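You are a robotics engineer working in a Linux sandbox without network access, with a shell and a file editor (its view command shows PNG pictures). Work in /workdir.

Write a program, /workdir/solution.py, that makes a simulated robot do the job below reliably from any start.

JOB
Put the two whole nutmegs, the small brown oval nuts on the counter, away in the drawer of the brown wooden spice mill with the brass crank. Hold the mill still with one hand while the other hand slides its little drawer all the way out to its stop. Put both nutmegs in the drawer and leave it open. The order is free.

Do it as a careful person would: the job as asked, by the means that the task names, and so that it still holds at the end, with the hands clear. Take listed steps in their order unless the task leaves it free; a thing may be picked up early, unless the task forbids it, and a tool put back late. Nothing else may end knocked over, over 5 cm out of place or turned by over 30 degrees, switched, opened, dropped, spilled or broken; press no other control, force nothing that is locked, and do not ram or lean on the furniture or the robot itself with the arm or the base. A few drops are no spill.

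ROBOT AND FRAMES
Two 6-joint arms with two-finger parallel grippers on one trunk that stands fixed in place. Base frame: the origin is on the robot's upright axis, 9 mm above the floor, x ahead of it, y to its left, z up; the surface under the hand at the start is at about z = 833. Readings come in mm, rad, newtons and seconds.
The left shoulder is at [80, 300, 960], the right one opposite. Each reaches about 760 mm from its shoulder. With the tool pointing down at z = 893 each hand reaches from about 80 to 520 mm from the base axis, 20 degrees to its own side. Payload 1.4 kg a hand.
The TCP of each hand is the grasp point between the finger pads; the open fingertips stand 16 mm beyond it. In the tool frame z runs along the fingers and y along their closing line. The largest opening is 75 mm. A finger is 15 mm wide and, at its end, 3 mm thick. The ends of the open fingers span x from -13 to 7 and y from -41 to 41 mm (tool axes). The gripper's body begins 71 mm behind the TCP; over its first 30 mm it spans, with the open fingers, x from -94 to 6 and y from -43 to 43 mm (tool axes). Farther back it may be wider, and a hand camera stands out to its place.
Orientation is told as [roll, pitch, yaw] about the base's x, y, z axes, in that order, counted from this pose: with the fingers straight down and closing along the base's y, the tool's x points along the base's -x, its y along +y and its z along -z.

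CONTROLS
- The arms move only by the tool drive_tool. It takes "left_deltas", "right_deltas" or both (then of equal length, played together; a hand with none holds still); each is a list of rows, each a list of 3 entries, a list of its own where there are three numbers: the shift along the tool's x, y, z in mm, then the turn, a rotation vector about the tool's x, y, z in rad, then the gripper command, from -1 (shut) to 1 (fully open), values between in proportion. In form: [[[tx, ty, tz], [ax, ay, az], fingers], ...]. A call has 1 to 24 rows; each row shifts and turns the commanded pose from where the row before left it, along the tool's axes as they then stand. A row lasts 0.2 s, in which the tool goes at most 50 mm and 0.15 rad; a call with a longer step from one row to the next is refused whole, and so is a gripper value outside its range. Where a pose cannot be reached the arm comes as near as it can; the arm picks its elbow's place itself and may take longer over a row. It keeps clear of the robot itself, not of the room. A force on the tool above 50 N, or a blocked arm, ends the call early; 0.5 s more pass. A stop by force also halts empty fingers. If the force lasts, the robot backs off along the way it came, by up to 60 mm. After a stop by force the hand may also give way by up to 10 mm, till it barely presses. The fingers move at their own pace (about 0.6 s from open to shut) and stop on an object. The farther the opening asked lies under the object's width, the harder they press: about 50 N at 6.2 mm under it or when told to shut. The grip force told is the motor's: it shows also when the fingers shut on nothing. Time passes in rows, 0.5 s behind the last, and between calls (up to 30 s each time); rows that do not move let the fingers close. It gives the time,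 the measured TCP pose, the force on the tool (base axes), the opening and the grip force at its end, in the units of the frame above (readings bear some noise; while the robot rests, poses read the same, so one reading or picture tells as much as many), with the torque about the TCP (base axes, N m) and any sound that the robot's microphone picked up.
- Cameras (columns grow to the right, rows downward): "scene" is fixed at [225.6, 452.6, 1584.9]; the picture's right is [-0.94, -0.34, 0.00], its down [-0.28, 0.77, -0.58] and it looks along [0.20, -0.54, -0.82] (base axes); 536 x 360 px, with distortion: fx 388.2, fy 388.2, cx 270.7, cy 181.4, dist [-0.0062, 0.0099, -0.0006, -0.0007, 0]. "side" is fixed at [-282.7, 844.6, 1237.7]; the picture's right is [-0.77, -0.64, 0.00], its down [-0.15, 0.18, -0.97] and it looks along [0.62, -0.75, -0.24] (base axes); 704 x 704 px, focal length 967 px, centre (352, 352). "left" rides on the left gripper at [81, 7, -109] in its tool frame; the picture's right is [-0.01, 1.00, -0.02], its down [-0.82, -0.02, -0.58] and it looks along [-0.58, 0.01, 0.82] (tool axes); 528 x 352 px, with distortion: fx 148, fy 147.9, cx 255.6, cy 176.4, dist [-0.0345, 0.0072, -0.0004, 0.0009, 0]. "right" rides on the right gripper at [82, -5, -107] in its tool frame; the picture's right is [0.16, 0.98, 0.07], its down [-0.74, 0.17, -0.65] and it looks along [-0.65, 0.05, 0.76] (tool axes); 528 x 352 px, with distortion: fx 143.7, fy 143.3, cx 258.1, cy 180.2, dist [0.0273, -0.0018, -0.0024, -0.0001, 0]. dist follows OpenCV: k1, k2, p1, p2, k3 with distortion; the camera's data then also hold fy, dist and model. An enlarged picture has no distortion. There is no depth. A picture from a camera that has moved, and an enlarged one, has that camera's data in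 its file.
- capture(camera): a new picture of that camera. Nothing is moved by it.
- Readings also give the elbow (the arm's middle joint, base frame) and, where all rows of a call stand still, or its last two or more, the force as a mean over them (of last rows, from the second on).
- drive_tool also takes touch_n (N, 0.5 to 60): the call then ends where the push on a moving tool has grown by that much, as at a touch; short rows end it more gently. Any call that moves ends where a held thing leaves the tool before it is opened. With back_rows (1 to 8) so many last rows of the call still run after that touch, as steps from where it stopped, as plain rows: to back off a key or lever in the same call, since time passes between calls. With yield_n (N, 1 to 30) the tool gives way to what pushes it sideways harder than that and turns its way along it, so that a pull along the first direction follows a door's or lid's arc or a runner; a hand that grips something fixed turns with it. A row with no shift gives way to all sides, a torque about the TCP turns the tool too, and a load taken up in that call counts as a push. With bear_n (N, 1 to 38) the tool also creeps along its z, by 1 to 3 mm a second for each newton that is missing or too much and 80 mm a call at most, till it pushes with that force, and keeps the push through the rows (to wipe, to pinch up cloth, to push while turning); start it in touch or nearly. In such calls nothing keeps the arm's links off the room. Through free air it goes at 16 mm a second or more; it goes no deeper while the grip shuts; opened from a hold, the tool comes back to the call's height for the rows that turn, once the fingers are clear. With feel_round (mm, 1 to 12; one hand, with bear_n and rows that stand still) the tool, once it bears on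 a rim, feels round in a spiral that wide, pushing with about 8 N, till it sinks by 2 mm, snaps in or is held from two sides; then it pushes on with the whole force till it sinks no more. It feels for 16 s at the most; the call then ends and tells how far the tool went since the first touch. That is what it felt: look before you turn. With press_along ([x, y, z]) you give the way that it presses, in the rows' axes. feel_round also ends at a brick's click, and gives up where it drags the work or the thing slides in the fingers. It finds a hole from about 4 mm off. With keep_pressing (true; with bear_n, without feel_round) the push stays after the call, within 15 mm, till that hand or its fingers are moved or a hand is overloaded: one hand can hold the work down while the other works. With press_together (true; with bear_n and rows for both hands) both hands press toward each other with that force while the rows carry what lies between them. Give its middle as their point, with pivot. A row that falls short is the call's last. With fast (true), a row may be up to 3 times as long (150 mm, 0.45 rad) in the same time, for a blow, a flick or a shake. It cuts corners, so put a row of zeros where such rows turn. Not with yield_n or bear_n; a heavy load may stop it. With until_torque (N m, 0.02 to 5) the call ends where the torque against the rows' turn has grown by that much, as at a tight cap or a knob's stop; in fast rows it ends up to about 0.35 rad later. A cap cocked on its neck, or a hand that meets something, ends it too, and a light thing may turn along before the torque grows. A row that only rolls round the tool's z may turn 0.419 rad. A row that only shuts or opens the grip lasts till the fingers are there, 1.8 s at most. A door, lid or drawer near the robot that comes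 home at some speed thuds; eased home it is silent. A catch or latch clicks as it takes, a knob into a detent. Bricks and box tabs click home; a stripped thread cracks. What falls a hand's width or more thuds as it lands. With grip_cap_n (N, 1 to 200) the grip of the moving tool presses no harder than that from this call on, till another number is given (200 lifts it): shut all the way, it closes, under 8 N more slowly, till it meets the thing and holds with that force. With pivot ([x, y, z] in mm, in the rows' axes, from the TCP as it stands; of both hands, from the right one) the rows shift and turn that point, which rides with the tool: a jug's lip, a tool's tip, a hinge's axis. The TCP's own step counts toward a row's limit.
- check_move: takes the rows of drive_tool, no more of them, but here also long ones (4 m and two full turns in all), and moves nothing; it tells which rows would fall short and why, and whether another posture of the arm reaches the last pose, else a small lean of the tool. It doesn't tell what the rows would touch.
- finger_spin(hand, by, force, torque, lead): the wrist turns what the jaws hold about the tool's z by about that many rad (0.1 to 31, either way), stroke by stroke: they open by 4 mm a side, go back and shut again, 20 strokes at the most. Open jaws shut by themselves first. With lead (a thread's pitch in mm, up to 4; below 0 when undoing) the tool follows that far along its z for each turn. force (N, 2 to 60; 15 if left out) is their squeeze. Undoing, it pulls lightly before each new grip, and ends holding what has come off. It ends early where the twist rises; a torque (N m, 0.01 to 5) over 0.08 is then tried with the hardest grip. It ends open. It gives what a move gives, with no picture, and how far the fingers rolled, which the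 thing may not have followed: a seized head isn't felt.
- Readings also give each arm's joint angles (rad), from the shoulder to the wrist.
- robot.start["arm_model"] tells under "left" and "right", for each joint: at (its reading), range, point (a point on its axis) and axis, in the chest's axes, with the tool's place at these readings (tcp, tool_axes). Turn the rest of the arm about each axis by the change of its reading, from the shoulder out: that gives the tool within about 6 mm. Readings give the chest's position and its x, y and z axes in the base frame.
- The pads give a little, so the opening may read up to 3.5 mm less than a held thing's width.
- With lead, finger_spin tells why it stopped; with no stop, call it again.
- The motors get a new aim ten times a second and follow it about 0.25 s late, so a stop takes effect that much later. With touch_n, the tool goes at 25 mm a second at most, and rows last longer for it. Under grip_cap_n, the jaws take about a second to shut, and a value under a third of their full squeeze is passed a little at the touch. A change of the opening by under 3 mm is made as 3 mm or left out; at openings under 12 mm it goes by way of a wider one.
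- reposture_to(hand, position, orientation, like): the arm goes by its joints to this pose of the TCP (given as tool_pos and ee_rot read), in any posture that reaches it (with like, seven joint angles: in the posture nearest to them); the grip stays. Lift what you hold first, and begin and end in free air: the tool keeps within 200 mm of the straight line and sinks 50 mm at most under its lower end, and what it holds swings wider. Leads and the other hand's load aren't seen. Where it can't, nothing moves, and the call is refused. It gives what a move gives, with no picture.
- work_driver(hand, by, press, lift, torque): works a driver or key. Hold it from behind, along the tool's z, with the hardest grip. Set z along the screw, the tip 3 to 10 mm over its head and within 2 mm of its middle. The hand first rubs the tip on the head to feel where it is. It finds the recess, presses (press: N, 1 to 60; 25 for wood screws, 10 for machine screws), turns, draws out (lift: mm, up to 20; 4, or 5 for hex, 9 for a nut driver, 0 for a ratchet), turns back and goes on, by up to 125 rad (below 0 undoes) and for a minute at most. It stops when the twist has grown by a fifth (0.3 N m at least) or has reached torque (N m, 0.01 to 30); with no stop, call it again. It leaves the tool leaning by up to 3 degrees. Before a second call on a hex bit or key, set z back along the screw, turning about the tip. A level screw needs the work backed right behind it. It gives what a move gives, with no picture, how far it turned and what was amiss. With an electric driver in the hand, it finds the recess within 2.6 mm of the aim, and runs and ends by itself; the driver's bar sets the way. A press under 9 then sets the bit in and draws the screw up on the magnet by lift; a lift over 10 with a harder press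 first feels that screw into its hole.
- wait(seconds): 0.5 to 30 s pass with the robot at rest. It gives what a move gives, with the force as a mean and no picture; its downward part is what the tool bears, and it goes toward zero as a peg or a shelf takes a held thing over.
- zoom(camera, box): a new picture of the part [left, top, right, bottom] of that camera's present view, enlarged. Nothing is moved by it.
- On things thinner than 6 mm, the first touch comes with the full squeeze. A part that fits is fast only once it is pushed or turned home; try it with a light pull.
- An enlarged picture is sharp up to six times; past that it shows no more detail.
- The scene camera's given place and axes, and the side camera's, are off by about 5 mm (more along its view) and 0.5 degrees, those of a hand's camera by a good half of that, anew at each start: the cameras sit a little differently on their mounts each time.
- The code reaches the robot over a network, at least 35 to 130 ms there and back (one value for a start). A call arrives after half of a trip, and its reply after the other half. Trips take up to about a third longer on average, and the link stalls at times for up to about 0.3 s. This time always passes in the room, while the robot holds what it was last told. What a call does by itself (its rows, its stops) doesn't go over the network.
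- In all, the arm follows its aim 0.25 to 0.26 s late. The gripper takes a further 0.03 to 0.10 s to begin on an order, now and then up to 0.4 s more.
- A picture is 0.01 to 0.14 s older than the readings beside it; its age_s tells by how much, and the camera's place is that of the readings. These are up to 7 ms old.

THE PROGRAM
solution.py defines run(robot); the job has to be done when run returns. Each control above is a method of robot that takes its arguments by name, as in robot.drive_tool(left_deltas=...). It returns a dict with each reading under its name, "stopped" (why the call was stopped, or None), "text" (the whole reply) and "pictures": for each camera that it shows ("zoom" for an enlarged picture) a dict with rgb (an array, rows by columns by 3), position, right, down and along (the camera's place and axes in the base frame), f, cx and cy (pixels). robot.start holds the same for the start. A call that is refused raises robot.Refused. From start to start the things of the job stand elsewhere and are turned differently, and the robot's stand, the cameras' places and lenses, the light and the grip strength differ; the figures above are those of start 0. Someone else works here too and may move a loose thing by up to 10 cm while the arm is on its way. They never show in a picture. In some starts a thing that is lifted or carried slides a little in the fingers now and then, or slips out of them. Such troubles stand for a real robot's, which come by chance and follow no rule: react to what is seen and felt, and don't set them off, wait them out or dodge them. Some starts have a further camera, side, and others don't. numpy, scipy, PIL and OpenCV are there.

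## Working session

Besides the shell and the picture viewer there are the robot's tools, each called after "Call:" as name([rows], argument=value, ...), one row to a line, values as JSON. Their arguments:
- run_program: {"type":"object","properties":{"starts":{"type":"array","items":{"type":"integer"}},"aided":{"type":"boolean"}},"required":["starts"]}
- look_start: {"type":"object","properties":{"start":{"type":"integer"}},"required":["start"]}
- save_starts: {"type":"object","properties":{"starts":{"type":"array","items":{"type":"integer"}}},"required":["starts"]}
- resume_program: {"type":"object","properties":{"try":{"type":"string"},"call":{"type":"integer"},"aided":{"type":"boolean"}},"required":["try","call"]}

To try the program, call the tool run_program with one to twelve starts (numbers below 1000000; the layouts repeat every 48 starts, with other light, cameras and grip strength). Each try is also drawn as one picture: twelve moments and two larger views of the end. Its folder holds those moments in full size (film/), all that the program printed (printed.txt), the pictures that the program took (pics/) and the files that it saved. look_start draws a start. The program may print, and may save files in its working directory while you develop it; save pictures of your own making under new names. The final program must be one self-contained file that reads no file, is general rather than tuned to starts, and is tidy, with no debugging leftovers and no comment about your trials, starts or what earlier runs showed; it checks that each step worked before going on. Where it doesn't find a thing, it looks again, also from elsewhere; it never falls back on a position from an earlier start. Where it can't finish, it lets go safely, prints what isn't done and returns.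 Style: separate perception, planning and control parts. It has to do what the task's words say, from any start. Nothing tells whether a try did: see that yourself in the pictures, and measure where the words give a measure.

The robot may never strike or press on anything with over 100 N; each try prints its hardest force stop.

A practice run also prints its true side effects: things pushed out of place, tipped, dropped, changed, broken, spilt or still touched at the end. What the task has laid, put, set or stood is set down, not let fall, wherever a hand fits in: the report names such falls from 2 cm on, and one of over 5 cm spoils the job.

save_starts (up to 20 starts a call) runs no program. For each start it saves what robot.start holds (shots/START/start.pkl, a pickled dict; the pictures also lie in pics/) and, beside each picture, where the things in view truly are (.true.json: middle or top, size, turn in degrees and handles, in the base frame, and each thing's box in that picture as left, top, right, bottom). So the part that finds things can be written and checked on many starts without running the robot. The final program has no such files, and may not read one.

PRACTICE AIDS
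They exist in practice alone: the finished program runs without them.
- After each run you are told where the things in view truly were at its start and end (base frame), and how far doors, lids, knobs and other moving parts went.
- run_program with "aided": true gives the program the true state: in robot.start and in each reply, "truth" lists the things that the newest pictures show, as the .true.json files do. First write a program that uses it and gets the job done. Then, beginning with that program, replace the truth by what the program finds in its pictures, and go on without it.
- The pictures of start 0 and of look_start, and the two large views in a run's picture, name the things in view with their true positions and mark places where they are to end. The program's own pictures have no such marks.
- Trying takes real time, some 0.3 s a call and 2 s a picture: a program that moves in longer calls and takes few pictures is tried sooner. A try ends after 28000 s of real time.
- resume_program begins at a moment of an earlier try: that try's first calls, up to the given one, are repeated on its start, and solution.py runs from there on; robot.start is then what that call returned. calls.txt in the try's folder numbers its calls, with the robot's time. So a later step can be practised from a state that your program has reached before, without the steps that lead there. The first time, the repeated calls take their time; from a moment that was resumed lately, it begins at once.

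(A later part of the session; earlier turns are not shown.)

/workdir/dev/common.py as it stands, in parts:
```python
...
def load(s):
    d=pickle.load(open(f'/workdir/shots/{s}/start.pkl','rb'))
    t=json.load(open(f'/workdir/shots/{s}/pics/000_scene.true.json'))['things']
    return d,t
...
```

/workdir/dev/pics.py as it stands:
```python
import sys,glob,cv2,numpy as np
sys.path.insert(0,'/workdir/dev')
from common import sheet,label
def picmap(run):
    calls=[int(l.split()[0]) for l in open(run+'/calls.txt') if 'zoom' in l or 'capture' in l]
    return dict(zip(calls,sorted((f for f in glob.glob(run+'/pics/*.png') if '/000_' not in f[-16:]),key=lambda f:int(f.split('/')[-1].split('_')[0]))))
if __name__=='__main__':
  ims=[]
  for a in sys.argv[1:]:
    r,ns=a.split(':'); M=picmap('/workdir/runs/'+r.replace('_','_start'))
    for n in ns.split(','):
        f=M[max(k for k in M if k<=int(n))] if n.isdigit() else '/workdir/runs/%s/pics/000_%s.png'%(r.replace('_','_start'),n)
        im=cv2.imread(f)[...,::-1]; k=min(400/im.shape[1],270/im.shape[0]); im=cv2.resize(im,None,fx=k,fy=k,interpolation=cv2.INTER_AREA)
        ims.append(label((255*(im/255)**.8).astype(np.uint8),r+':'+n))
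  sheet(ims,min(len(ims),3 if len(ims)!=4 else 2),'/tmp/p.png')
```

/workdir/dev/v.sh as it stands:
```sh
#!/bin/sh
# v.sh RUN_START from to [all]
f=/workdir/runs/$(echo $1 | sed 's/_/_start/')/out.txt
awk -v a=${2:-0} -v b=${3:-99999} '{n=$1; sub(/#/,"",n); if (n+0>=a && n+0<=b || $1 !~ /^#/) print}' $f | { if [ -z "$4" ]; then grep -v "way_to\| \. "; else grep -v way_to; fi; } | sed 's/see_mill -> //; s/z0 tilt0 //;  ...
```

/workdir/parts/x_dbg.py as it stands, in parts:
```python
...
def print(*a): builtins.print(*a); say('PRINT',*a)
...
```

```bash
cd /workdir && cat parts/p7_plan.py
```

```text
LIFT = 25.0
HIGH_LIFT = 45.0


@dataclass
class Haul:
    """A hand's grip on the mill and the places (x, y, turn) to carry it through; a single one if it stays."""
    hand: str
    grip: Grasps
    places: list


class Planner:
    """Chooses grasps, places for the mill and collision-free ways from what is known of the scene."""

    def __init__(self, world):
        self.world = world
        self.room = None
        self.nutmegs, self.failed = [], []
        self.random = np.random.default_rng(1)
        self.rims = self.knobs = self.picks = self.drops = None

    def prepare(self):
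        """List the grasps that suit a mill of the size found."""
        scale, body = self.world.mill().scale, self.world.bodies["left"]
        self.rims, self.knobs, self.picks, self.drops = (
            make(scale, body) for make in (rim_grasps, knob_grasps, pick_grasps, drop_grasps))

    def solve(self, hand, poses):
        return self.world.bodies[hand].arm.solve(poses)

    def slack(self, hand, joints):
        return self.world.bodies[hand].arm.slack(joints - self.world[hand, "joints"])

    def nutmeg_distance(self, points, but=None):
        others = [nutmeg for nutmeg in self.nutmegs if but is None or norm(nutmeg - but) > 15]
        return np.min([norm(points - nutmeg) - 13 for nutmeg in others] + [np.full(points.shape[:-1], 999.0)], 0)

    def arm_clearances(self, hand, joints, width, mill, second):
        """Room (mm) that an arm has from the clutter, from mill and counter but for its hand, and from the second arm."""
        centres, radii = self.world.bodies[hand].balls(joints, width)
        large = np.flatnonzero((radii > 10.5) | (radii < 2.2))
        arm = 2 * len(FINGER) + len(PALM)
        nearest = [self.room.distance(centres) - radii - 8, mill.distance(centres[..., arm:, :]) - radii[arm:] - 4,
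                   2 * (self.room.above(centres[..., arm:, :]) - radii[arm:] - 2)]
        if second is not None:
            apart = cdist(centres[..., large, :].reshape(-1, 3), second[0][large]) - second[1][large]
            nearest.append(apart.min(1).reshape(centres.shape[:-2] + large.shape) - radii[large] - 20)
        return np.array([room.min(-1) for room in nearest])

    def way_to(self, hand, goal, width, laden=False):
        """Joint waypoints through free air to a posture; a laden hand stays low over the counter if it can."""
        body, mill, second = self.world.bodies[hand], self.world.mill(), self.world.balls(other(hand))
        centres, radii = body.hand(width)

        def clearances(joints):
            points = apply(body.arm.pose(joints), centres)
            near = np.array([mill.distance(points), self.room.above(points), self.nutmeg_distance(points) + 8])
            return np.vstack([self.arm_clearances(hand, joints, width, mill, second), (near - radii).min(-1) - 4,
                              500 * self.slack(hand, joints)])

        def kept_low(joints):
            tips = body.arm.pose(joints)[..., :3, 3]
            return np.vstack([clearances(joints), self.room.depth(tips) - 20, 220 - self.room.above(tips)])

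        for measure, margin in [(kept_low, 24.0)] * laden + [(clearances, 28.0), (clearances, 18.0), (clearances, 8.0)]:
            path = find_path(self.world.joints(hand), goal, JOINT_LEVERS, measure, margin, 250)
            if path is not None:
                return path
        raise Failure(f"the {hand} arm finds no free way")

    def reach(self, hand, grasps, *poses):
        """The least slack of the joints at each grasp and before it, with the thing at these poses or stacks of poses."""
        return np.min([self.slack(hand, self.solve(hand, pose[..., None, :, :] @ grasps.before(share)))
                       for pose in poses for share in (0, 1)], 0)

    def usable(self, hand, grasps, poses, mill, second=None, count=150):
        """The grasps, out of so many tried, that a hand can take on a thing at each of these poses; best first."""
        slack = self.reach(hand, grasps, *poses)
        grasps = grasps.rated(ease(slack) + tight(200 * (slack - 0.02)), slack > 0.0)
        for failed in self.failed:
            change = inverse(failed) @ poses[0] @ grasps.poses
            alike = (norm(change[:, :3, 3]) < 30) & (np.trace(change, axis1=1, axis2=2) > 2 + 2 * np.cos(0.3))
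            grasps = grasps.rated(-0.7 * alike, np.ones(len(grasps), bool))
        if len(grasps) > count:
            grasps = grasps[(np.linspace(0, 1, count) ** 2 * (len(grasps) - count)).astype(int) + np.arange(count)]
        if not len(grasps):
            return grasps
        tools = np.array([pose @ grasps.before(share) for pose in poses for share in (0, 1)])
        room = self.arm_clearances(hand, self.solve(hand, tools), grasps.width, mill, second).min((0, 1))
        centres, radii = self.world.bodies[hand].hand(grasps.width)
        nutmegs = (self.nutmeg_distance(apply(tools, centres), poses[0][:3, 3]) - radii).min((0, 2))
        return grasps.rated(0.8 * ramp(room, 0, 25) + tight(room) + 0.7 * ramp(nutmegs, -4, 5) - 1.5, room > -4)

    def pick(self, hand, nutmeg, mill=None, count=400):
        """The ways to pick up a nutmeg."""
        mill, place, body = mill or self.world.mill(), frame(position=nutmeg), self.world.bodies[hand]
        grasps = self.usable(hand, self.picks, [place], mill, count=count)
        centres, radii = body.hand(grasps.width)
        room = np.min([mill.distance(apply(place @ grasps.before(share), centres)) - radii for share in (0, 1)], (0, 2))
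        lines = nutmeg + np.linspace(-0.2, 0.8, 16)[:, None] * (grasps.before(0.6) @ body.camera)[:, None, :3, 3]
        sight = np.minimum(mill.distance(lines), self.nutmeg_distance(lines, nutmeg)).min(-1)
        return grasps.rated(0.5 * ramp(room, 5, 20) + tight(room - 5) + 0.8 * ramp(sight, 0, 16) - 1.3, room > 1)

    def free_picks(self, nutmegs):
        """Those of the nutmegs that can be picked up with the mill out of the way, each with either hand's grasps."""
        gone = replace(self.world.mill(), pose=frame())
        picks = [{hand: self.pick(hand, nutmeg, gone).spread(8, 0.4) for hand in HANDS} for nutmeg in nutmegs]
        return [(nutmeg, grasps) for nutmeg, grasps in zip(nutmegs, picks) if any(map(len, grasps.values()))]

    def unhindered(self, hand, nutmeg, grasps, places):
        """For places of the mill, roughly the merit of the best of these picks that it leaves room for."""
        scale, best = self.world.mill().scale, np.full(len(places), -np.inf)
        centres, radii = self.world.bodies[hand].balls(self.solve(hand, shifted(grasps.poses, nutmeg)), grasps.width)
        for merit, points in zip(grasps.merit, centres):
            low = points[:, 2] - radii < self.world.counter() + 170 * scale
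            room = (cdist(places[:, :2], points[low, :2]) - radii[low]).min(1) - 60 * scale
            best = np.maximum(best, merit - 3 * ramp(room, 30, -10))
        return best

    def drop(self, hand, mill, taken=(), count=150):
        """The ways to set a nutmeg into the open drawer, preferably away from the spots taken."""
        spots = apply(self.drops.poses, IN_HAND)
        crowded = sum(0.9 * ramp(norm((spots - spot)[:, :2]), 24, 10) for spot in taken)
        return self.usable(hand, replace(self.drops, merit=self.drops.merit - crowded), [mill.pose], mill, count=count)

    def pull(self, hand, mill, second, count=60):
        """The ways to take the knob and pull it beyond the drawer's stop."""
        poses = [mill.pose @ frame(position=[out * mill.scale, 0, 0]) for out in (mill.slide, TRAVEL + 8)]
        return self.usable(hand, self.knobs, poses, mill, second, count)

    def grips(self, hand):
        """The ways to take the mill where it stands."""
        mill = self.world.mill()
        return self.usable(hand, self.rims, [mill.pose], mill, count=400)

    def pose_at(self, places, lift=0.0):
        """The mill's poses at places (x, y, turn)."""
        places = np.asarray(places)
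        return frame(turn(places[..., 2:] * UP), places * [1, 1, 0] + (self.world.counter() + np.asarray(lift))[..., None] * UP)

    def borne(self, places):
        """Whether the counter bears the mill at these places."""
        safe = min(72 * self.world.mill().scale, self.room.proven - 1)
        return self.room.depth(np.asarray(places) * [1, 1, 0]) > safe

    def mill_clearance(self, poses, mill):
        """Room (mm) that the mill has, at these poses, from clutter, nutmegs and the arms' bases."""
        centres, radii = mill.bulk()
        points = apply(poses, centres)
        bases = [norm((points - body.arm.base)[..., :2]) - 110 for body in self.world.bodies.values()]
        return (np.min([self.room.distance(points) - 5, self.nutmeg_distance(points), *bases], 0) - radii).min(-1)

    def crowding(self, places, mill):
        """What it costs that the mill, at these places, is in the way of picking up the nutmegs."""
        centres, radii = mill.bulk()
        return 1.5 * ramp((self.nutmeg_distance(apply(self.pose_at(places), centres)) - radii).min(-1), 45, 10)

    def carry_way(self, hand, grip, goal, rounds):
        """Places through which a hand can carry the mill to a goal; None if there are none."""
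        mill, second = self.world.mill(), self.world.balls(other(hand))
        start = place_of(mill.pose)
        if goal is None:
            return [start]

        def clearances(places):
            poses = self.pose_at(places, np.where(self.borne(places), LIFT, HIGH_LIFT))
            joints = self.solve(hand, poses @ grip.poses)
            return np.vstack([self.arm_clearances(hand, joints, 6.0, replace(mill, pose=frame()), second),
                              self.mill_clearance(self.pose_at(places, 10.0), mill), 300 * self.slack(hand, joints)])

        short = wrap(goal[2] - start[2])
        for change in (short, short - 2 * np.pi * np.sign(short))[:1 + (abs(short) > 2)]:
            path = find_path(start, np.array([*goal[:2], start[2] + change]), PLACE_LEVERS, clearances, 15.0, rounds)
            if path is not None:
                return path
        return None

    def places_for(self, hand, slide):
        """Free places that a hand might bring the mill to, and what the trip to each costs."""
        mill = replace(self.world.mill(), slide=slide)
        steps = np.concatenate([np.arange(-850.0, -60, 45), np.arange(-60, 61, 30), np.arange(85, 851, 45)])
        change = np.stack(grid(steps, steps, np.radians(np.arange(-180, 180, 15))), -1)
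        places = place_of(mill.pose) + change
        away = norm(places[:, :2] - self.world.bodies[hand].arm.base[:2])
        near = (away > 270) & (away < 680) & (places[:, 0] > 100)
        places, change = places[near], change[near]
        room = self.mill_clearance(self.pose_at(places), mill)
        cost = (1.0 + norm(change[:, :2]) / 300 + np.abs(change[:, 2]) / 2.5 + 2.5 * ~self.borne(places)
                + 0.5 * ramp(room, 40, 15) + self.crowding(places, mill))
        return places[room > 15], cost[room > 15]

    def promise(self, hand, grasps, *poses):
        """For stacks of a thing's poses, the merit of the best of these grasps that is within reach."""
        best = np.full(len(poses[0]), -np.inf)
        near = np.flatnonzero(norm(poses[0][:, :2, 3] - self.world.bodies[hand].arm.base[:2]) < 800)
        for part in np.array_split(near, len(near) // 1000 + 1):
            slack = self.reach(hand, grasps, *(pose[part] for pose in poses))
            best[part] = np.where(slack > 0.05, grasps.merit + ease(slack), -np.inf).max(1, initial=-np.inf)
        return best

    def hauls(self, hand, grips, places, gain):
        """Trips to places of a given gain, the most promising first, each with the grips that last through it."""
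        lifts = np.where(self.borne(places), LIFT, HIGH_LIFT)
        some = np.argsort(-gain)[:min(4000, np.isfinite(gain).sum())]
        score = gain[some] + self.promise(hand, grips.spread(50, 0.2), self.pose_at(places[some], lifts[some] - 45))
        while np.isfinite(score.max(initial=-np.inf)):
            k = some[score.argmax()]
            score[norm(offset(places[some], places[k]) * PLACE_LEVERS) < 60] = -np.inf
            mill = replace(self.world.mill(), pose=self.pose_at(places[k], 0 if lifts[k] == LIFT else HIGH_LIFT))
            lasting = grips if lifts[k] == LIFT else replace(grips, backs=grips.backs * 0.01)
            lasting = self.usable(hand, lasting, [mill.pose], mill)
            yield k, mill, replace(lasting, backs=55 * unit(lasting.backs)).spread(4, 0.35)

    def first_possible(self, plans, sources, wanted):
        """The best plan (score, hand, grip, place or None) that has a way; the sources give more till there is one."""
        def candidates():
            tried = []
            for _ in range(12):
                plans.extend(plan for source in sources for more in islice(source, 12) for plan in more)
                plans.sort(key=lambda plan: -plan[0])
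                yield from ((plan, 40) for plan in plans[:16])
                tried += plans[:16]
                del plans[:16]
            yield from ((plan, 400) for plan in tried[:8])

        for (_, hand, grip, place), rounds in candidates():
            way = self.carry_way(hand, grip, place, rounds)
            if way is not None:
                return Haul(hand, grip, way)
        raise Failure(f"no way was found to {wanted}")

    def opening(self, grips):
        """With which of these grips of each hand the mill is to be held, and where, so that the other can pull the drawer."""
        def holds(hand, some, mill, place, cost):
            holders = (self.world.bodies[hand].balls(joints, 6.0) for joints in self.solve(hand, mill.pose @ some.poses))
            pulls = [self.pull(other(hand), mill, holder).best() for holder in holders]
            return [(some.merit[k] + pulls[k] - cost, hand, some[k], place) for k in np.flatnonzero(np.isfinite(pulls))]

        def elsewhere(hand):
            places, cost = self.places_for(hand, TRAVEL)
            poses = self.pose_at(places, np.where(self.borne(places), 0, HIGH_LIFT))
            gain = self.promise(other(hand), self.knobs.spread(40, 0.3), poses) - cost
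            for k, mill, lasting in self.hauls(hand, grips[hand], places, gain):
                yield holds(hand, lasting, mill, places[k], cost[k])

        plans = [plan for hand in grips for plan in holds(hand, grips[hand].spread(10, 0.3), self.world.mill(), None, 0)]
        sources = [elsewhere(hand) for hand in grips if all(plan[0] < -1.4 for plan in plans)]
        return self.first_possible(plans, sources, "hold the mill with one hand and pull its drawer with the other")

    def parking(self, grips, home, nutmegs):
        """A trip, with one of these grips of each hand, to where these nutmegs can be put in, or home if there are none."""
        now, picks = self.world.mill(), self.free_picks(nutmegs)
        change = np.stack(grid(np.arange(-24.0, 25, 12), np.arange(-24.0, 25, 12), np.radians([-12, -6, 0, 6, 12])), -1)
        near = (home + change)[(norm(change[:, :2]) < 28) & self.borne(home + change)]
        near_cost = (norm((near - home) * PLACE_LEVERS) / 80 + self.crowding(near, now)
                     + 0.06 * np.maximum(15 - self.mill_clearance(self.pose_at(near), now), 0)
                     + 0.03 * np.maximum(25 + 60 * now.scale - self.room.depth(near * [1, 1, 0]), 0))

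        def stowing(drop, pick):
            return sum(np.max([drop[hand] + pick(hand, nutmeg, grasps[hand]) for hand in HANDS if len(grasps[hand])], 0)
                       .clip(-12) for nutmeg, grasps in picks)

        def worth_at(place):
            mill = replace(now, pose=self.pose_at(place))
            return stowing({hand: self.drop(hand, mill).best() for hand in HANDS},
                           lambda hand, nutmeg, _: self.pick(hand, nutmeg, mill, 100).best())

        def trips(hand):
            places, cost = near, near_cost
            if picks:
                more, trip = self.places_for(hand, TRAVEL)
                places, cost = np.vstack([places, more[self.borne(more)]]), np.append(cost, trip[self.borne(more)])
            drop = {name: self.promise(name, self.drops.spread(40, 0.3), self.pose_at(places)) for name in HANDS}
            gain = stowing(drop, partial(self.unhindered, places=places)) - cost
            for k, _, lasting in self.hauls(hand, grips[hand], places, gain):
                worth = (worth_at(places[k]) if picks and len(lasting) else 0.0) - cost[k]
                yield [(lasting.merit[n] + worth, hand, lasting[n], places[k]) for n in range(len(lasting))]

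        return self.first_possible([], [trips(hand) for hand in grips], "set the mill down where it is wanted")

    def errand(self):
        """The nutmeg to take next, the hand for it, and the spot to lay it on if the other hand is to put it in."""
        drop = {hand: self.drop(hand, self.world.mill()).best() for hand in HANDS}
        plans = []
        for nutmeg in self.nutmegs:
            pick = {hand: self.pick(hand, nutmeg).best() for hand in HANDS}
            direct = [(pick[hand] + drop[hand], nutmeg, hand, None) for hand in HANDS]
            giver = max(HANDS, key=pick.get)
            relayed = pick[giver] + drop[other(giver)] - 1.0
            plans += direct
            if relayed - 0.4 > max(plan[0] for plan in direct):
                merit, spot = self.handover(nutmeg)
                plans.append((relayed + merit, nutmeg, giver, spot))
        best = max(plans, key=lambda plan: plan[0], default=[-np.inf])
        return best[1:] if np.isfinite(best[0]) else None

    def handover(self, nutmeg, hands=HANDS):
        """The merit and place of the best free spot to lay a nutmeg on, within reach of these hands."""
        spots = np.stack(grid(np.arange(0.0, 720, 30), np.arange(-840.0, 841, 30), nutmeg[2:]), -1)
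        room = np.min([self.room.depth(spots) - 20, self.room.distance(spots), self.world.mill().distance(spots) - 20,
                       self.nutmeg_distance(spots, nutmeg) + 10], 0)
        spots, room = spots[room > 45], room[room > 45]
        gain = 0.5 * ramp(room, 45, 110) - 0.5 - norm(spots - nutmeg) / 1500
        some = self.picks.spread(150, 0.4)
        promise = gain + sum(self.promise(hand, some, frame(position=spots)) for hand in hands)
        rated = [(gain[k] + sum(self.pick(hand, spots[k]).best() for hand in hands), spots[k]) for k in np.argsort(-promise)[:6]]
        return max(rated, key=lambda entry: entry[0], default=(-np.inf, nutmeg))

    def clearing(self):
        """The nutmeg that the drawer would come out over, the hand to take it aside, and the spot; None if there is none."""
        later = copy.copy(self)
        later.world = self.world.varied()
        later.world["works"] = [TRAVEL, self.world.mill().crank]
        for nutmeg in self.nutmegs:
            now, then = (planner.world.mill().distance(nutmeg[None])[0] for planner in (self, later))
            if then < min(45, now - 10):
                pick = {hand: self.pick(hand, nutmeg).best() for hand in HANDS}
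                giver = max(HANDS, key=pick.get)
                taker = max(HANDS, key=lambda hand: later.drop(hand, later.world.mill()).best() + (hand == giver))
                merit, spot = later.handover(nutmeg, sorted({giver, taker}))
                if np.isfinite(pick[giver] + merit):
                    return nutmeg, giver, spot
        return None

    def rest(self, hand, eye):
        """A drawn-in posture that leaves the mill in sight from a place."""
        mill = self.world.mill()
        joints = np.tile(DRAWN_IN, (9, 1))
        joints[:, 0] = np.linspace(-0.8, 0.8, 9)
        centres, radii = self.world.bodies[hand].balls(joints, FULL_OPENING)
        room = (np.minimum(self.room.distance(centres), mill.distance(centres)) - radii).min(1)
        room = np.minimum(room, (cdist(centres.reshape(-1, 3), self.world.balls(other(hand))[0]).reshape(9, -1)).min(1) - 80)
        sight = (norm(np.cross(centres - eye, unit(mill.world([0, 0, 70]) - eye))) - radii) / norm(centres - eye)
        outward = joints[:, 0] * np.sign(self.world.bodies[hand].arm.base[1])
        return joints[np.argmax(3 * ramp(room, 0, 90) + ramp(sight.min(1), 0, 0.2) - 0.5 * np.abs(outward - 0.2))]

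    def viewpoint(self, hand, lens, target, used):
        """A posture whose camera looks steeply down on a target and its surroundings, from none of the places used."""
        body, mill = self.world.bodies[hand], self.world.mill()
        joints = self.random.uniform([-1.6, -0.6, 0.45, 0.6, -1.2, -1.85], [1.6, 0.6, 1.5, 1.65, 1.2, 1.85], (12000, 6))
        cameras = body.arm.pose(joints) @ body.camera
        ring = heading(np.arange(8) * np.pi / 4)
        points = target + np.vstack([ring[::2] * 80, [190 * UP], ring * 170, ring * 300])
        shown = lens.shows(lens.pixels(apply(inverse(cameras), points)), 12)
        sight = cameras[:, :3, 3] - target
        score = (9 * (self.slack(hand, joints) > 0.12) + 2 * shown[:, :5].mean(1) + shown[:, 5:].mean(1) + 1.5 * unit(sight)[:, 2] - ramp(norm(sight), 330, 200)
                 - norm((joints - self.world.joints(hand)) * JOINT_LEVERS) / 2500
                 - sum(0.6 * ramp(norm(cameras[:, :3, 3] - eye), 250, 0) for eye in used))
        joints = joints[np.argsort(-score)[:600]]
        centres, radii = body.balls(joints, FULL_OPENING)
        room = np.minimum(self.arm_clearances(hand, joints, FULL_OPENING, mill, self.world.balls(other(hand))).min(0),
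                          (np.minimum(mill.distance(centres), self.room.above(centres) + 30) - radii).min(1))
        return joints[np.argmax(np.minimum(room, 55))]


def ease(slack):
    """What a posture loses in merit for being near the joints' limits."""
    return 1.2 * np.sqrt(ramp(slack, 0.02, 0.25)) - 1.2


def tight(room):
    """What a grasp loses in merit for lacking some mm of the room wanted."""
    return np.where(room > 0, 0.0, MAKESHIFT + room)


def place_of(pose):
    return np.array([*pose[:2, 3], bearing(pose[:3, 0])])


def offset(places, origin):
    """The shift and the shorter turn from one place to others."""
    change = places - origin
    change[..., 2] = wrap(change[..., 2])
    return change
```

```bash
cd /workdir && cat dev/t_pull.py; for s in 016_98 016_103 016_113 016_116; do echo == $s; timeout 250 python dev/t_pull.py $s:400 2>&1 | tail -22; done
```

```text
"steps of a pull"
import sys; sys.path.insert(0,'/workdir/dev')
from replay import *
import inspect
def things(r):
    T=r.get('truth',[]); return T['things'] if isinstance(T,dict) else T
def patch(S):
    f=S.Lookout.drawer
    def g(s,*c):
        r=f(s,*c); fr=inspect.currentframe().f_back
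        if fr.f_code.co_name=='pull_to_stop':
            v=fr.f_locals; j=v['self']; T=[o for _,_,R in S.SPY.log[-4:] for o in things(R)]
            m=[o for o in T if o['name']=='spice mill'][-1:]; d=[o for o in T if o['name']=='spice mill drawer' and 'now' in o][-1:]
            print(len(S.SPY.log)-1,'give %.1f step %.0f gain %.1f F %.1f ans %.1f slide %.0f'%(v['give'],v['step'],v['gained'],j.rig.force(v['hand'])@v['axes'][:,0],j.answered,s.world.mill().slide),
                  'TRUE',*['%.0f'%(64.3*o['now']/o['shut_open'][1]) for o in d],*['%d,%d,%d y%d t%d'%(*o['centre'],o['yaw'],o['tilt']) for o in m])
        return r
    S.Lookout.drawer=g
for a in sys.argv[1:]:
    r,n=a.split(':'); print(r); replay(r,int(n),patch=patch)
== 016_98
016_98
54 give 5.4 step 19 gain 16.6 F 1.8 ans 1.9 slide 12 TRUE 12 518,-65,935 y164 t0
56 give 5.4 step 28 gain 27.8 F 1.5 ans 1.9 slide 40 TRUE 39 518,-65,935 y164 t0
58 give 5.4 step 23 gain 19.8 F 1.9 ans 1.9 slide 58 TRUE 58 518,-65,935 y164 t0
62 give 5.4 step 6 gain 2.0 F 3.2 ans 3.1 slide 59 TRUE 59 518,-65,935 y164 t0
64 give 5.4 step 6 gain 5.8 F 2.9 ans 3.1 slide 64 TRUE 64 518,-65,935 y164 t0
66 give 5.4 step 6 gain 0.5 F 4.2 ans 3.1 slide 65 TRUE 64 518,-65,935 y164 t0
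69 give 5.4 step 6 gain 1.5 F 5.7 ans 5.6 slide 65 TRUE 64 517,-65,935 y164 t0
== 016_103
54 give 4.4 step 15 gain 18.6 F 3.7 ans 4.1 slide 23 TRUE 14 463,-188,927 y-96 t0
59 give 4.2 step 28 gain 27.3 F 5.5 ans 5.4 slide 40 TRUE 40 463,-188,927 y-96 t0
62 give 4.0 step 22 gain 23.0 F 2.2 ans 2.1 slide 63 TRUE 64 464,-188,927 y-96 t0
65 give 3.7 step 5 gain 3.3 F 7.1 ans 7.4 slide 64 TRUE 65 462,-190,927 y-96 t0
68 give 3.6 step 5 gain 4.5 F 10.8 ans 11.3 slide 63 TRUE 65 465,-191,928 y-96 t1
70 give 3.5 step 5 gain 2.3 F 12.2 ans 11.3 slide 64 TRUE 65 466,-191,929 y-96 t3
75 give 3.4 step 5 gain 4.9 F 13.4 ans 14.6 slide 64 TRUE 65 469,-191,931 y-97 t4
80 give 3.5 step 5 gain 2.5 F 11.2 ans 11.5 slide 64 TRUE 65 471,-191,933 y-97 t6
85 give 3.5 step 5 gain 3.4 F 13.9 ans 14.5 slide 64 TRUE 65 470,-191,934 y-98 t8
89 give 3.7 step 5 gain 2.7 F 15.1 ans 14.5 slide 64 TRUE 65 470,-191,935 y-98 t9
93 give 3.5 step 5 gain 2.5 F 15.4 ans 14.5 slide 64 TRUE 65 470,-190,936 y-99 t10
98 give 3.5 step 5 gain 6.0 F 17.7 ans 18.8 slide 64 TRUE 65 472,-190,938 y-100 t13
102 give 3.4 step 5 gain 3.4 F 17.7 ans 18.8 slide 64 TRUE 65 473,-189,940 y-100 t15
106 give 3.4 step 5 gain 2.6 F 18.2 ans 18.8 slide 64 TRUE 65 473,-189,941 y-101 t17
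110 give 3.4 step 5 gain 1.5 F 19.0 ans 18.8 slide 64 TRUE 65 472,-188,942 y-101 t18
115 give 3.4 step 5 gain 2.5 F 21.5 ans 21.6 slide 64 TRUE 65 472,-189,943 y-101 t20
119 give 3.4 step 5 gain 1.4 F 22.0 ans 21.6 slide 64 TRUE 65 472,-188,944 y-101 t21
124 give 3.4 step 5 gain 2.4 F 23.8 ans 23.8 slide 64 TRUE 65 471,-188,944 y-101 t22
129 give 3.4 step 5 gain 1.7 F 26.1 ans 25.8 slide 64 TRUE 65 471,-188,945 y-101 t23
133 give 3.4 step 5 gain 1.9 F 25.6 ans 25.8 slide 64 TRUE 65 470,-186,946 y-101 t26
Setback: the drawer does not come out.
Setback: the left arm stopped (stopped in row 5 (left hand): the held thing left the tool; the commanded pose is now the measured one).
== 016_113
016_113
59 give 8.6 step 28 gain 23.8 F 0.8 ans 0.0 slide 20 TRUE 19 451,-264,963 y127 t0
61 give 8.6 step 28 gain 27.4 F 0.8 ans 0.0 slide 46 TRUE 45 451,-264,963 y127 t0
63 give 8.6 step 17 gain 18.4 F 0.6 ans 0.0 slide 66 TRUE 62 451,-264,963 y126 t0
68 give 8.5 step 10 gain 4.3 F 1.2 ans 1.2 slide 59 TRUE 64 452,-264,963 y126 t0
70 give 8.4 step 10 gain 0.3 F 1.7 ans 1.2 slide 63 TRUE 64 452,-264,963 y126 t0
72 give 8.4 step 10 gain 1.7 F 2.4 ans 1.2 slide 65 TRUE 64 452,-264,963 y126 t0
== 016_116
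016_116
85 give 7.5 step 26 gain 21.6 F 1.5 ans 1.5 slide 17 TRUE 16 339,292,1089 y45 t2
87 give 7.5 step 28 gain 29.7 F 1.3 ans 1.5 slide 44 TRUE 42 338,292,1088 y45 t2
89 give 7.5 step 21 gain 21.6 F 0.9 ans 1.5 slide 63 TRUE 61 338,293,1088 y45 t2
91 give 7.5 step 9 gain 3.9 F 1.7 ans 1.5 slide 66 TRUE 64 338,292,1088 y45 t2
94 give 7.4 step 9 gain 1.2 F 2.8 ans 2.8 slide 66 TRUE 64 338,292,1088 y45 t3
97 give 7.4 step 9 gain 1.0 F 4.1 ans 4.1 slide 66 TRUE 64 338,291,1088 y45 t2
```

```bash
cd /workdir && cat > /tmp/a.py <<'E'
import pickle,glob,json,numpy as np
for s in range(48):
    d=pickle.load(open(f'shots/{s}/start.pkl','rb'))
    t=json.load(open(glob.glob(f'shots/{s}/pics/*scene.true.json')[0]))
    T=t['things'] if isinstance(t,dict) else t
    m=[o for o in T if o['name']=='spice mill']
    n=[o for o in T if 'nutmeg' in o['name']]
    print(s,np.round(d['left_tool_pos']),np.round(d['left_ee_rot'],1),np.round(d['right_tool_pos']), 'mill',[ (np.round(o['centre']).astype(int).tolist(),round(o['yaw'])) for o in m], [np.round(o['centre']).astype(int).tolist() for o in n])
E
python /tmp/a.py | sed 's/  */ /g; s/\. / /g; s/\.\]/]/g'; grep -n "DRAWN_IN" parts/p2*; sed -n 1,85p parts/p1_kin.py | grep -n "def \|base"
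```

```text
0 [398 299 886] [-0 -0 -0] [ 397 -298 884] mill [([495, -110, 903], 164)] [[544, 32, 842], [487, 114, 842]]
1 [307 298 885] [-0 -0 -0] [ 306 -302 884] mill [([555, -78, 950], -83)] [[633, 220, 886], [544, 229, 886]]
2 [398 300 887] [-0 -0 0] [ 399 -301 886] mill [([517, -65, 935], 164)] [[586, 168, 872], [469, 84, 872]]
3 [ 153 548 1033] [0 0 0] [ 398 -300 885] mill [([384, 638, 1055], 83)] [[273, 847, 984], [144, 639, 984]]
4 [398 301 886] [-0 -0 0] [ 393 -303 884] mill [([582, -93, 927], 45)] [[648, 62, 864], [558, 45, 864]]
5 [306 301 885] [-0 -0 0] [ 398 -301 885] mill [([555, -105, 1024], -43)] [[632, 253, 954], [592, 158, 954]]
6 [ 244 464 1034] [ 0 -0 0] [ 398 -303 885] mill [([460, 305, 1052], 135)] [[551, 463, 981], [488, 566, 981]]
7 [396 300 885] [ 0 0 -0] [ 380 -407 885] mill [([463, -188, 927], -96)] [[512, 45, 864], [602, 37, 864]]
8 [306 299 885] [ 0 -0 -0] [ 306 -303 884] mill [([510, -202, 952], 74)] [[639, 10, 887], [436, 85, 887]]
9 [ 306 302 1033] [ 0 -0 -0] [ 80 -564 1035] mill [([296, -609, 1025], -5)] [[611, -541, 955], [557, -366, 955]]
10 [ 299 244 1034] [-0 -0 0] [ 236 -464 1034] mill [([403, -232, 965], 92)] [[581, 71, 900], [412, 66, 900]]
11 [398 300 884] [ 0 -0 -0] [ 495 -298 1036] mill [([333, -549, 1057], 82)] [[601, -454, 986], [524, -307, 986]]
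12 [ 238 462 1034] [ 0 -0 -0] [ 398 -301 884] mill [([580, 272, 1030], -24)] [[477, 432, 960], [489, 502, 960]]
13 [ 309 299 1033] [ 0 -0 -0] [ 237 -460 1033] mill [([478, -299, 1061], 79)] [[581, 80, 990], [599, 47, 990]]
14 [398 298 885] [-0 -0 -0] [ 396 -303 884] mill [([300, 711, 1061], 14)] [[48, 649, 990], [175, 738, 990]]
15 [306 302 885] [ 0 -0 0] [ 306 -300 884] mill [([586, -189, 956], 60)] [[573, 54, 890], [420, 0, 890]]
16 [306 301 885] [ 0 -0 -0] [ 306 -300 885] mill [([626, -137, 1031], -138)] [[696, 136, 962], [530, 64, 962]]
17 [299 244 892] [-0 -0 0] [ 300 -378 890] mill [([451, -265, 963], 128)] [[561, 125, 899], [497, -15, 899]]
18 [300 244 868] [-0 -0 -0] [ 396 -300 884] mill [([527, 442, 1060], -8)] [[367, 742, 988], [380, 589, 988]]
19 [302 300 889] [-0 0 0] [ 303 -300 884] mill [([639, -360, 1045], -141)] [[694, 9, 974], [519, -148, 974]]
20 [ 155 548 1033] [ 0 -0 -0] [ 397 -302 884] mill [([367, 598, 1050], 178)] [[363, 809, 980], [170, 609, 980]]
21 [306 300 885] [ 0 -0 -0] [ 307 -298 884] mill [([505, -41, 945], 55)] [[663, -14, 881], [459, 135, 881]]
22 [397 303 886] [ 0 -0 0] [ 398 -303 884] mill [([559, -53, 925], -171)] [[523, 97, 863], [510, 128, 863]]
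23 [ 306 300 1033] [ 0 -0 -0] [ 236 -463 1034] mill [([434, -83, 1017], 124)] [[586, 153, 948], [590, 69, 948]]
24 [307 302 884] [ 0 -0 0] [ 303 -300 884] mill [([630, -275, 1037], -90)] [[655, 264, 967], [503, -16, 967]]
25 [399 303 886] [ 0 -0 0] [ 398 -300 884] mill [([509, -106, 933], -2)] [[615, 175, 870], [535, 65, 870]]
26 [309 301 886] [-0 -0 0] [ 306 -299 884] mill [([477, -184, 949], 120)] [[599, 66, 885], [437, 65, 885]]
27 [ 237 463 1035] [0 0 0] [ 399 -299 884] mill [([540, 330, 1039], -59)] [[368, 567, 969], [439, 592, 969]]
28 [396 298 885] [-0 0 -0] [ 399 -300 885] mill [([458, 493, 1055], 101)] [[412, 704, 983], [263, 781, 983]]
29 [ 306 302 1033] [ 0 -0 -0] [ 235 -461 1034] mill [([522, -154, 962], -144)] [[704, 129, 897], [436, 230, 897]]
30 [399 299 886] [ 0 -0 -0] [ 397 -300 884] mill [([444, -155, 923], 87)] [[506, 219, 861], [534, 1, 861]]
31 [ 306 300 1034] [ 0 -0 -0] [ 237 -463 1035] mill [([609, -76, 949], 35)] [[673, 117, 885], [605, 109, 885]]
32 [305 300 885] [ 0 -0 -0] [ 306 -301 884] mill [([451, -199, 949], 144)] [[470, -44, 885], [529, 3, 885]]
33 [ 238 461 1034] [ 0 -0 0] [ 306 -302 884] mill [([514, -78, 1064], 179)] [[674, 66, 992], [590, 225, 992]]
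34 [396 303 887] [0 0 0] [ 397 -302 884] mill [([585, -80, 924], 107)] [[477, 91, 861], [398, -27, 861]]
35 [398 301 885] [-0 -0 0] [ 378 -406 885] mill [([453, -233, 919], -84)] [[511, 165, 857], [448, 34, 857]]
36 [397 300 885] [ 0 0 -0] [ 303 -298 884] mill [([477, -60, 935], -163)] [[647, 32, 872], [620, -40, 872]]
37 [ 305 302 1033] [ 0 0 -0] [ 81 -565 1033] mill [([245, -686, 1050], -61)] [[475, -587, 980], [562, -472, 980]]
38 [ 305 300 1033] [ 0 0 -0] [ 239 -462 1034] mill [([543, -388, 1027], 100)] [[592, -125, 957], [616, -232, 957]]
39 [397 302 884] [ 0 0 -0] [ 397 -301 884] mill [([653, -109, 1065], -106)] [[816, 228, 993], [688, 188, 993]]
40 [396 300 885] [-0 0 -0] [ 393 -303 884] mill [([371, 733, 1061], -57)] [[63, 808, 989], [74, 655, 989]]
41 [ 236 463 1035] [0 0 0] [ 399 -303 885] mill [([520, 473, 1046], 38)] [[279, 619, 975], [306, 658, 975]]
42 [307 300 885] [-0 -0 0] [ 307 -304 885] mill [([433, -160, 936], -134)] [[536, 70, 872], [454, 16, 872]]
43 [161 540 986] [ 0 -0 0] [ 398 -301 885] mill [([458, 638, 1031], -72)] [[58, 832, 962], [81, 665, 962]]
44 [ 237 463 1034] [ 0 -0 0] [ 299 -247 884] mill [([618, -141, 1022], -59)] [[553, 212, 952], [585, 238, 952]]
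45 [300 244 864] [-0 -0 0] [ 307 -300 884] mill [([618, -177, 1046], -127)] [[708, 194, 976], [654, 13, 976]]
46 [302 298 893] [-0 0 -0] [ 305 -301 884] mill [([585, -161, 951], -52)] [[598, 13, 887], [510, 39, 887]]
47 [ 303 302 1033] [ 0 0 -0] [ 237 -463 1034] mill [([535, -521, 1029], 64)] [[602, -365, 959], [542, -261, 959]]
131:DRAWN_IN = np.array([0.0, -0.45, 1.72, 1.62, 0.0, 0.0])
11:    def __init__(self, model, chest):
19:        self.base = np.array([point[0][0], point[0][1], point[1][2]])
34:    def chain(self, q):
39:        points = [self.base + self.offset * ahead]
54:    def pose(self, q):
57:    def rates(self, q):
63:    def solve(self, pose):
65:        centre = apply(pose, self.centre) - self.base
81:    def slack(self, q):
82:        """How far (rad) joint angles stay from their limits, a stretched elbow and a wrist right over the base."""
```

```bash
cd /workdir; grep -h "Setback" runs/01[0-6]_start*/out.txt | sed 's/[0-9]\+/N/g' | sort | uniq -c | sort -rn | head -30; grep -c reposture runs/016_start*/calls.txt
```

```text
     16 #N PRINT Setback: the left arm was stopped on its way.
      8 #N PRINT Setback: no hand can take a nutmeg to the drawer.
      7 #N PRINT Setback: the right arm was stopped on its way.
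      7 #N PRINT Setback: the nutmeg cannot be reached.
      6 #N PRINT Setback: no way was found to hold the mill with one hand and pull its drawer with the other.
      4 #N PRINT Setback: the nutmeg is not between the fingers.
      4 #N PRINT Setback: the left hand stays N mm short of its aim.
      3 #N PRINT Setback: the left arm stopped (stopped in row N (left hand): the held thing left the tool; the commanded pose is now the measured one).
      2 #N PRINT Setback: the right hand stays N mm short of its aim.
      2 #N PRINT Setback: the right arm finds no free way.
      2 #N PRINT Setback: the left hand does not see what it reaches for.
      1 #N PRINT Setback: what the right hand reaches for is no longer where it was.
      1 #N PRINT Setback: the right arm stopped (stopped in row N (left hand): the held thing left the tool; the commanded pose is now the measured one).
      1 #N PRINT Setback: the left arm stopped (stopped in row N (left hand): the force on the tool passed its limit at N N (the readings are from after the stop); the commanded pose is now the measured one).
      1 #N PRINT Setback: the left arm stopped (stopped in row N (left hand): the arm was blocked; the commanded pose is now the measured one).
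      1 #N PRINT Setback: the left arm stopped (stopped in row N (left hand): the arm was blocked (hand on something outside); the commanded pose is now the measured one).
      1 #N PRINT Setback: the drawer's knob is not between the fingers.
      1 #N PRINT Setback: the drawer's knob cannot be reached.
      1 #N PRINT Setback: the drawer does not come out.
      1 #N PRINT Setback: no way was found to set the mill down where it is wanted.
runs/016_start103/calls.txt:1
runs/016_start104/calls.txt:0
runs/016_start110/calls.txt:2
runs/016_start113/calls.txt:0
runs/016_start114/calls.txt:1
runs/016_start115/calls.txt:1
runs/016_start116/calls.txt:0
runs/016_start117/calls.txt:0
runs/016_start118/calls.txt:0
runs/016_start119/calls.txt:0
runs/016_start98/calls.txt:0
runs/016_start99/calls.txt:1
```

```bash
cd /workdir && dev/v.sh 016_110 0 140 | tail -50; ls runs/016_start110 | head; cat dev/replay.py
```

```text
 #91 left 224/0.93 z42 tilt1 @300,721,16 [5.9 0.6 0.9] yaw-1 (foot 1018 tilt 1) crank -5/360 
 #92 scene 193/0.91 z41 tilt1 [3.5 1.7 0.1] (foot 1018 tilt 1) crank -5/360 
 #93 side 223/0.98 z41 tilt1 [3.3 2 -0.1] (foot 1018 tilt 1) crank -5/360 
 #95 2.6 mm 0.7 
 #97 0.3 mm 0.2 
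 #99 2.3 mm 0.3 
 #101 1.6 mm 0.3 
 #103 1.5 mm 0.4 
 #104 left 215/0.88 z46 tilt0 @301,411,-1 [3.9 0.3 -2.4] yaw1 (foot 1026 tilt 1) crank -5/360 
 #105 scene 223/0.91 z47 tilt1 [4.2 -0.4 -1.1] yaw1 (foot 1026 tilt 1) crank -5/360 
 #106 side 73/0.99 z48 tilt1 [3.5 -0.3 -0.1] (foot 1026 tilt 1) crank -5/360 
 #106 pull_drawer ['right']
 #106 approach right merit -0.4 z[0.5 0.8 -0.2] y[-0.5 0 -0.9]
 #109 right 153/0.90 z48 tilt1 [3.8 0.3 0] yaw1 (foot 1026 tilt 1) crank -5/360 
 #111 2.7 mm 0.3 
 #112 right 146/0.87 z48 tilt1 [3.9 0.3 0.1] yaw1 (foot 1026 tilt 1) crank -5/360 
 #114 1.5 mm 0.2 
 #115 right 141/0.90 z48 tilt1 [3.8 0.5 0.1] (foot 1026 tilt 1) crank -5/360 
 #116 1.1 mm 0.1 
 #119 answer_pull -> 1.8 
 #120 right 141/0.90 z49 tilt1 slide 6.4 @301,410,-1 [3.5 2.5 -0] yaw1 (foot 1027 tilt 1) drawer 6/74 crank -5/360 
 #120 see_drawer -> False 6.4 
 #121 scene 213/0.94 z49 tilt1 slide 5.0 [3.5 1.2 -0.1] yaw1 (foot 1027 tilt 1) drawer 6/74 crank -5/360 
 #121 see_drawer -> False 5.0 
 #122 side NO 16/1.00 
 #122 see_drawer -> False 5.0 
 #124 answer_pull -> 3.4 
 #125 right 139/0.87 z49 tilt1 slide 27.5 @299,412,0 [3.9 2.8 0.3] yaw-1 (foot 1027 tilt 1) drawer 31/74 crank -5/360 
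 #125 see_drawer -> False 27.5 
 #126 scene 219/0.92 z49 tilt1 slide 21.6 [3.9 1.2 0.4] (foot 1027 tilt 1) drawer 31/74 crank -5/360 
 #126 see_drawer -> True 21.6 
 #127 answer_pull -> 3.4 
 #128 right 136/0.92 z49 tilt1 slide 44.8 [5.2 1.4 0] (foot 1027 tilt 1) drawer 57/74 crank -5/360 
 #128 right 136/0.85 z49 tilt1 slide 41.5 [5.3 1.3 -0] (foot 1027 tilt 1) drawer 57/74 crank -5/360 
 #128 see_drawer -> False 44.8 
 #129 scene 201/0.92 z48 tilt1 slide 45.1 [4.5 1.3 -0.5] (foot 1027 tilt 1) drawer 57/74 crank -5/360 
 #129 scene 208/0.92 z48 tilt1 slide 49.7 [4.4 1.3 -0.5] (foot 1027 tilt 1) drawer 57/74 crank -5/360 
 #129 see_drawer -> True 49.7 
 #130 answer_pull -> 3.4 
 #131 right 143/0.90 z48 tilt1 slide 61.1 [4.7 1.5 -0.5] yaw-1 (foot 1027 tilt 1) drawer 70/74 crank -5/360 
 #131 see_drawer -> True 61.1 
 #133 answer_pull -> 5.3 
 #134 right 136/0.91 z48 tilt1 slide 63.9 @298,413,0 [4.9 2 -1.2] (foot 1027 tilt 1) drawer 74/74 crank -5/360 
 #134 see_drawer -> True 63.9 
 #136 answer_pull -> 7.3 
 #137 right 138/0.89 z49 tilt2 slide 63.9 @296,414,0 [5.4 2.3 -0.7] (foot 1027 tilt 1) drawer 74/74 crank -5/360 
 #137 see_drawer -> True 63.9 
 #139 answer_pull -> 9.5 
 #140 right 143/0.83 z50 tilt3 slide 62.5 @294,415,-1 [5.9 5 0.9] (foot 1026 tilt 2) drawer 74/74 crank -5/360 
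 #140 see_drawer -> True 62.5 
calls.txt
film
film.png
log.pkl
out.txt
pics
printed.txt
solution.py
import os; os.environ['OPENBLAS_NUM_THREADS']='1'
from common import *
from pics import picmap
import types,sys
class Stop(BaseException): pass
class Replay:
    replayed=True
    class Refused(Exception): pass
    def __init__(s,run,upto=None):
        s.log=pickle.load(open(run+'/log.pkl','rb')); s.start=s.log[0][2]; s.k=0; s.pics=picmap(run); s.upto=upto or len(s.log)-1
    def __getattr__(s,name):
        def call(**kw):
            if s.k>=s.upto: raise Stop('end')
            s.k+=1; n,k,R=s.log[s.k]
            if n!=name or k.get('camera')!=kw.get('camera'): raise Stop('diverged at %d'%s.k)
            if s.k in s.pics: R={**R,'pictures':{c:{**p,'rgb':cv2.imread(s.pics[s.k])[...,::-1].copy()} for c,p in R['pictures'].items()}}
            return R
        return call
def path(r): return '/workdir/runs/'+r.replace('_','_start')
def replay(r,upto=None,own=True,patch=None):
    "re-run a try offline (own: with the program it was made with) up to a call; gives the module and the job"
    os.chdir('/tmp'); S=types.ModuleType('sol'); sys.modules['sol']=S
    exec(compile(open((path(r) if own else '/workdir')+'/solution.py').read(),'solution.py','exec'),S.__dict__)
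    jobs=[]; init=S.Job.__init__
    def i2(s,robot): jobs.append(s); init(s,robot)
    S.Job.__init__=i2
    if patch: patch(S)
    try: S.run(Replay(path(r),upto))
    except Stop as e:
        if str(e)!='end': print(e)
    return S,jobs[0]
def state(r,upto):
    "the job of a try at a call, with the present code's classes"
    f='/tmp/st_%s_%d.pkl'%(r,upto)
    if not os.path.exists(f):
        keep=sys.modules.get('sol'); S,job=replay(r,upto); job.rig.robot=None; pickle.dump(job,open(f,'wb')); del sys.modules['sol']
        if keep: sys.modules['sol']=keep
    import lib
    return pickle.load(open(f,'rb'))
```

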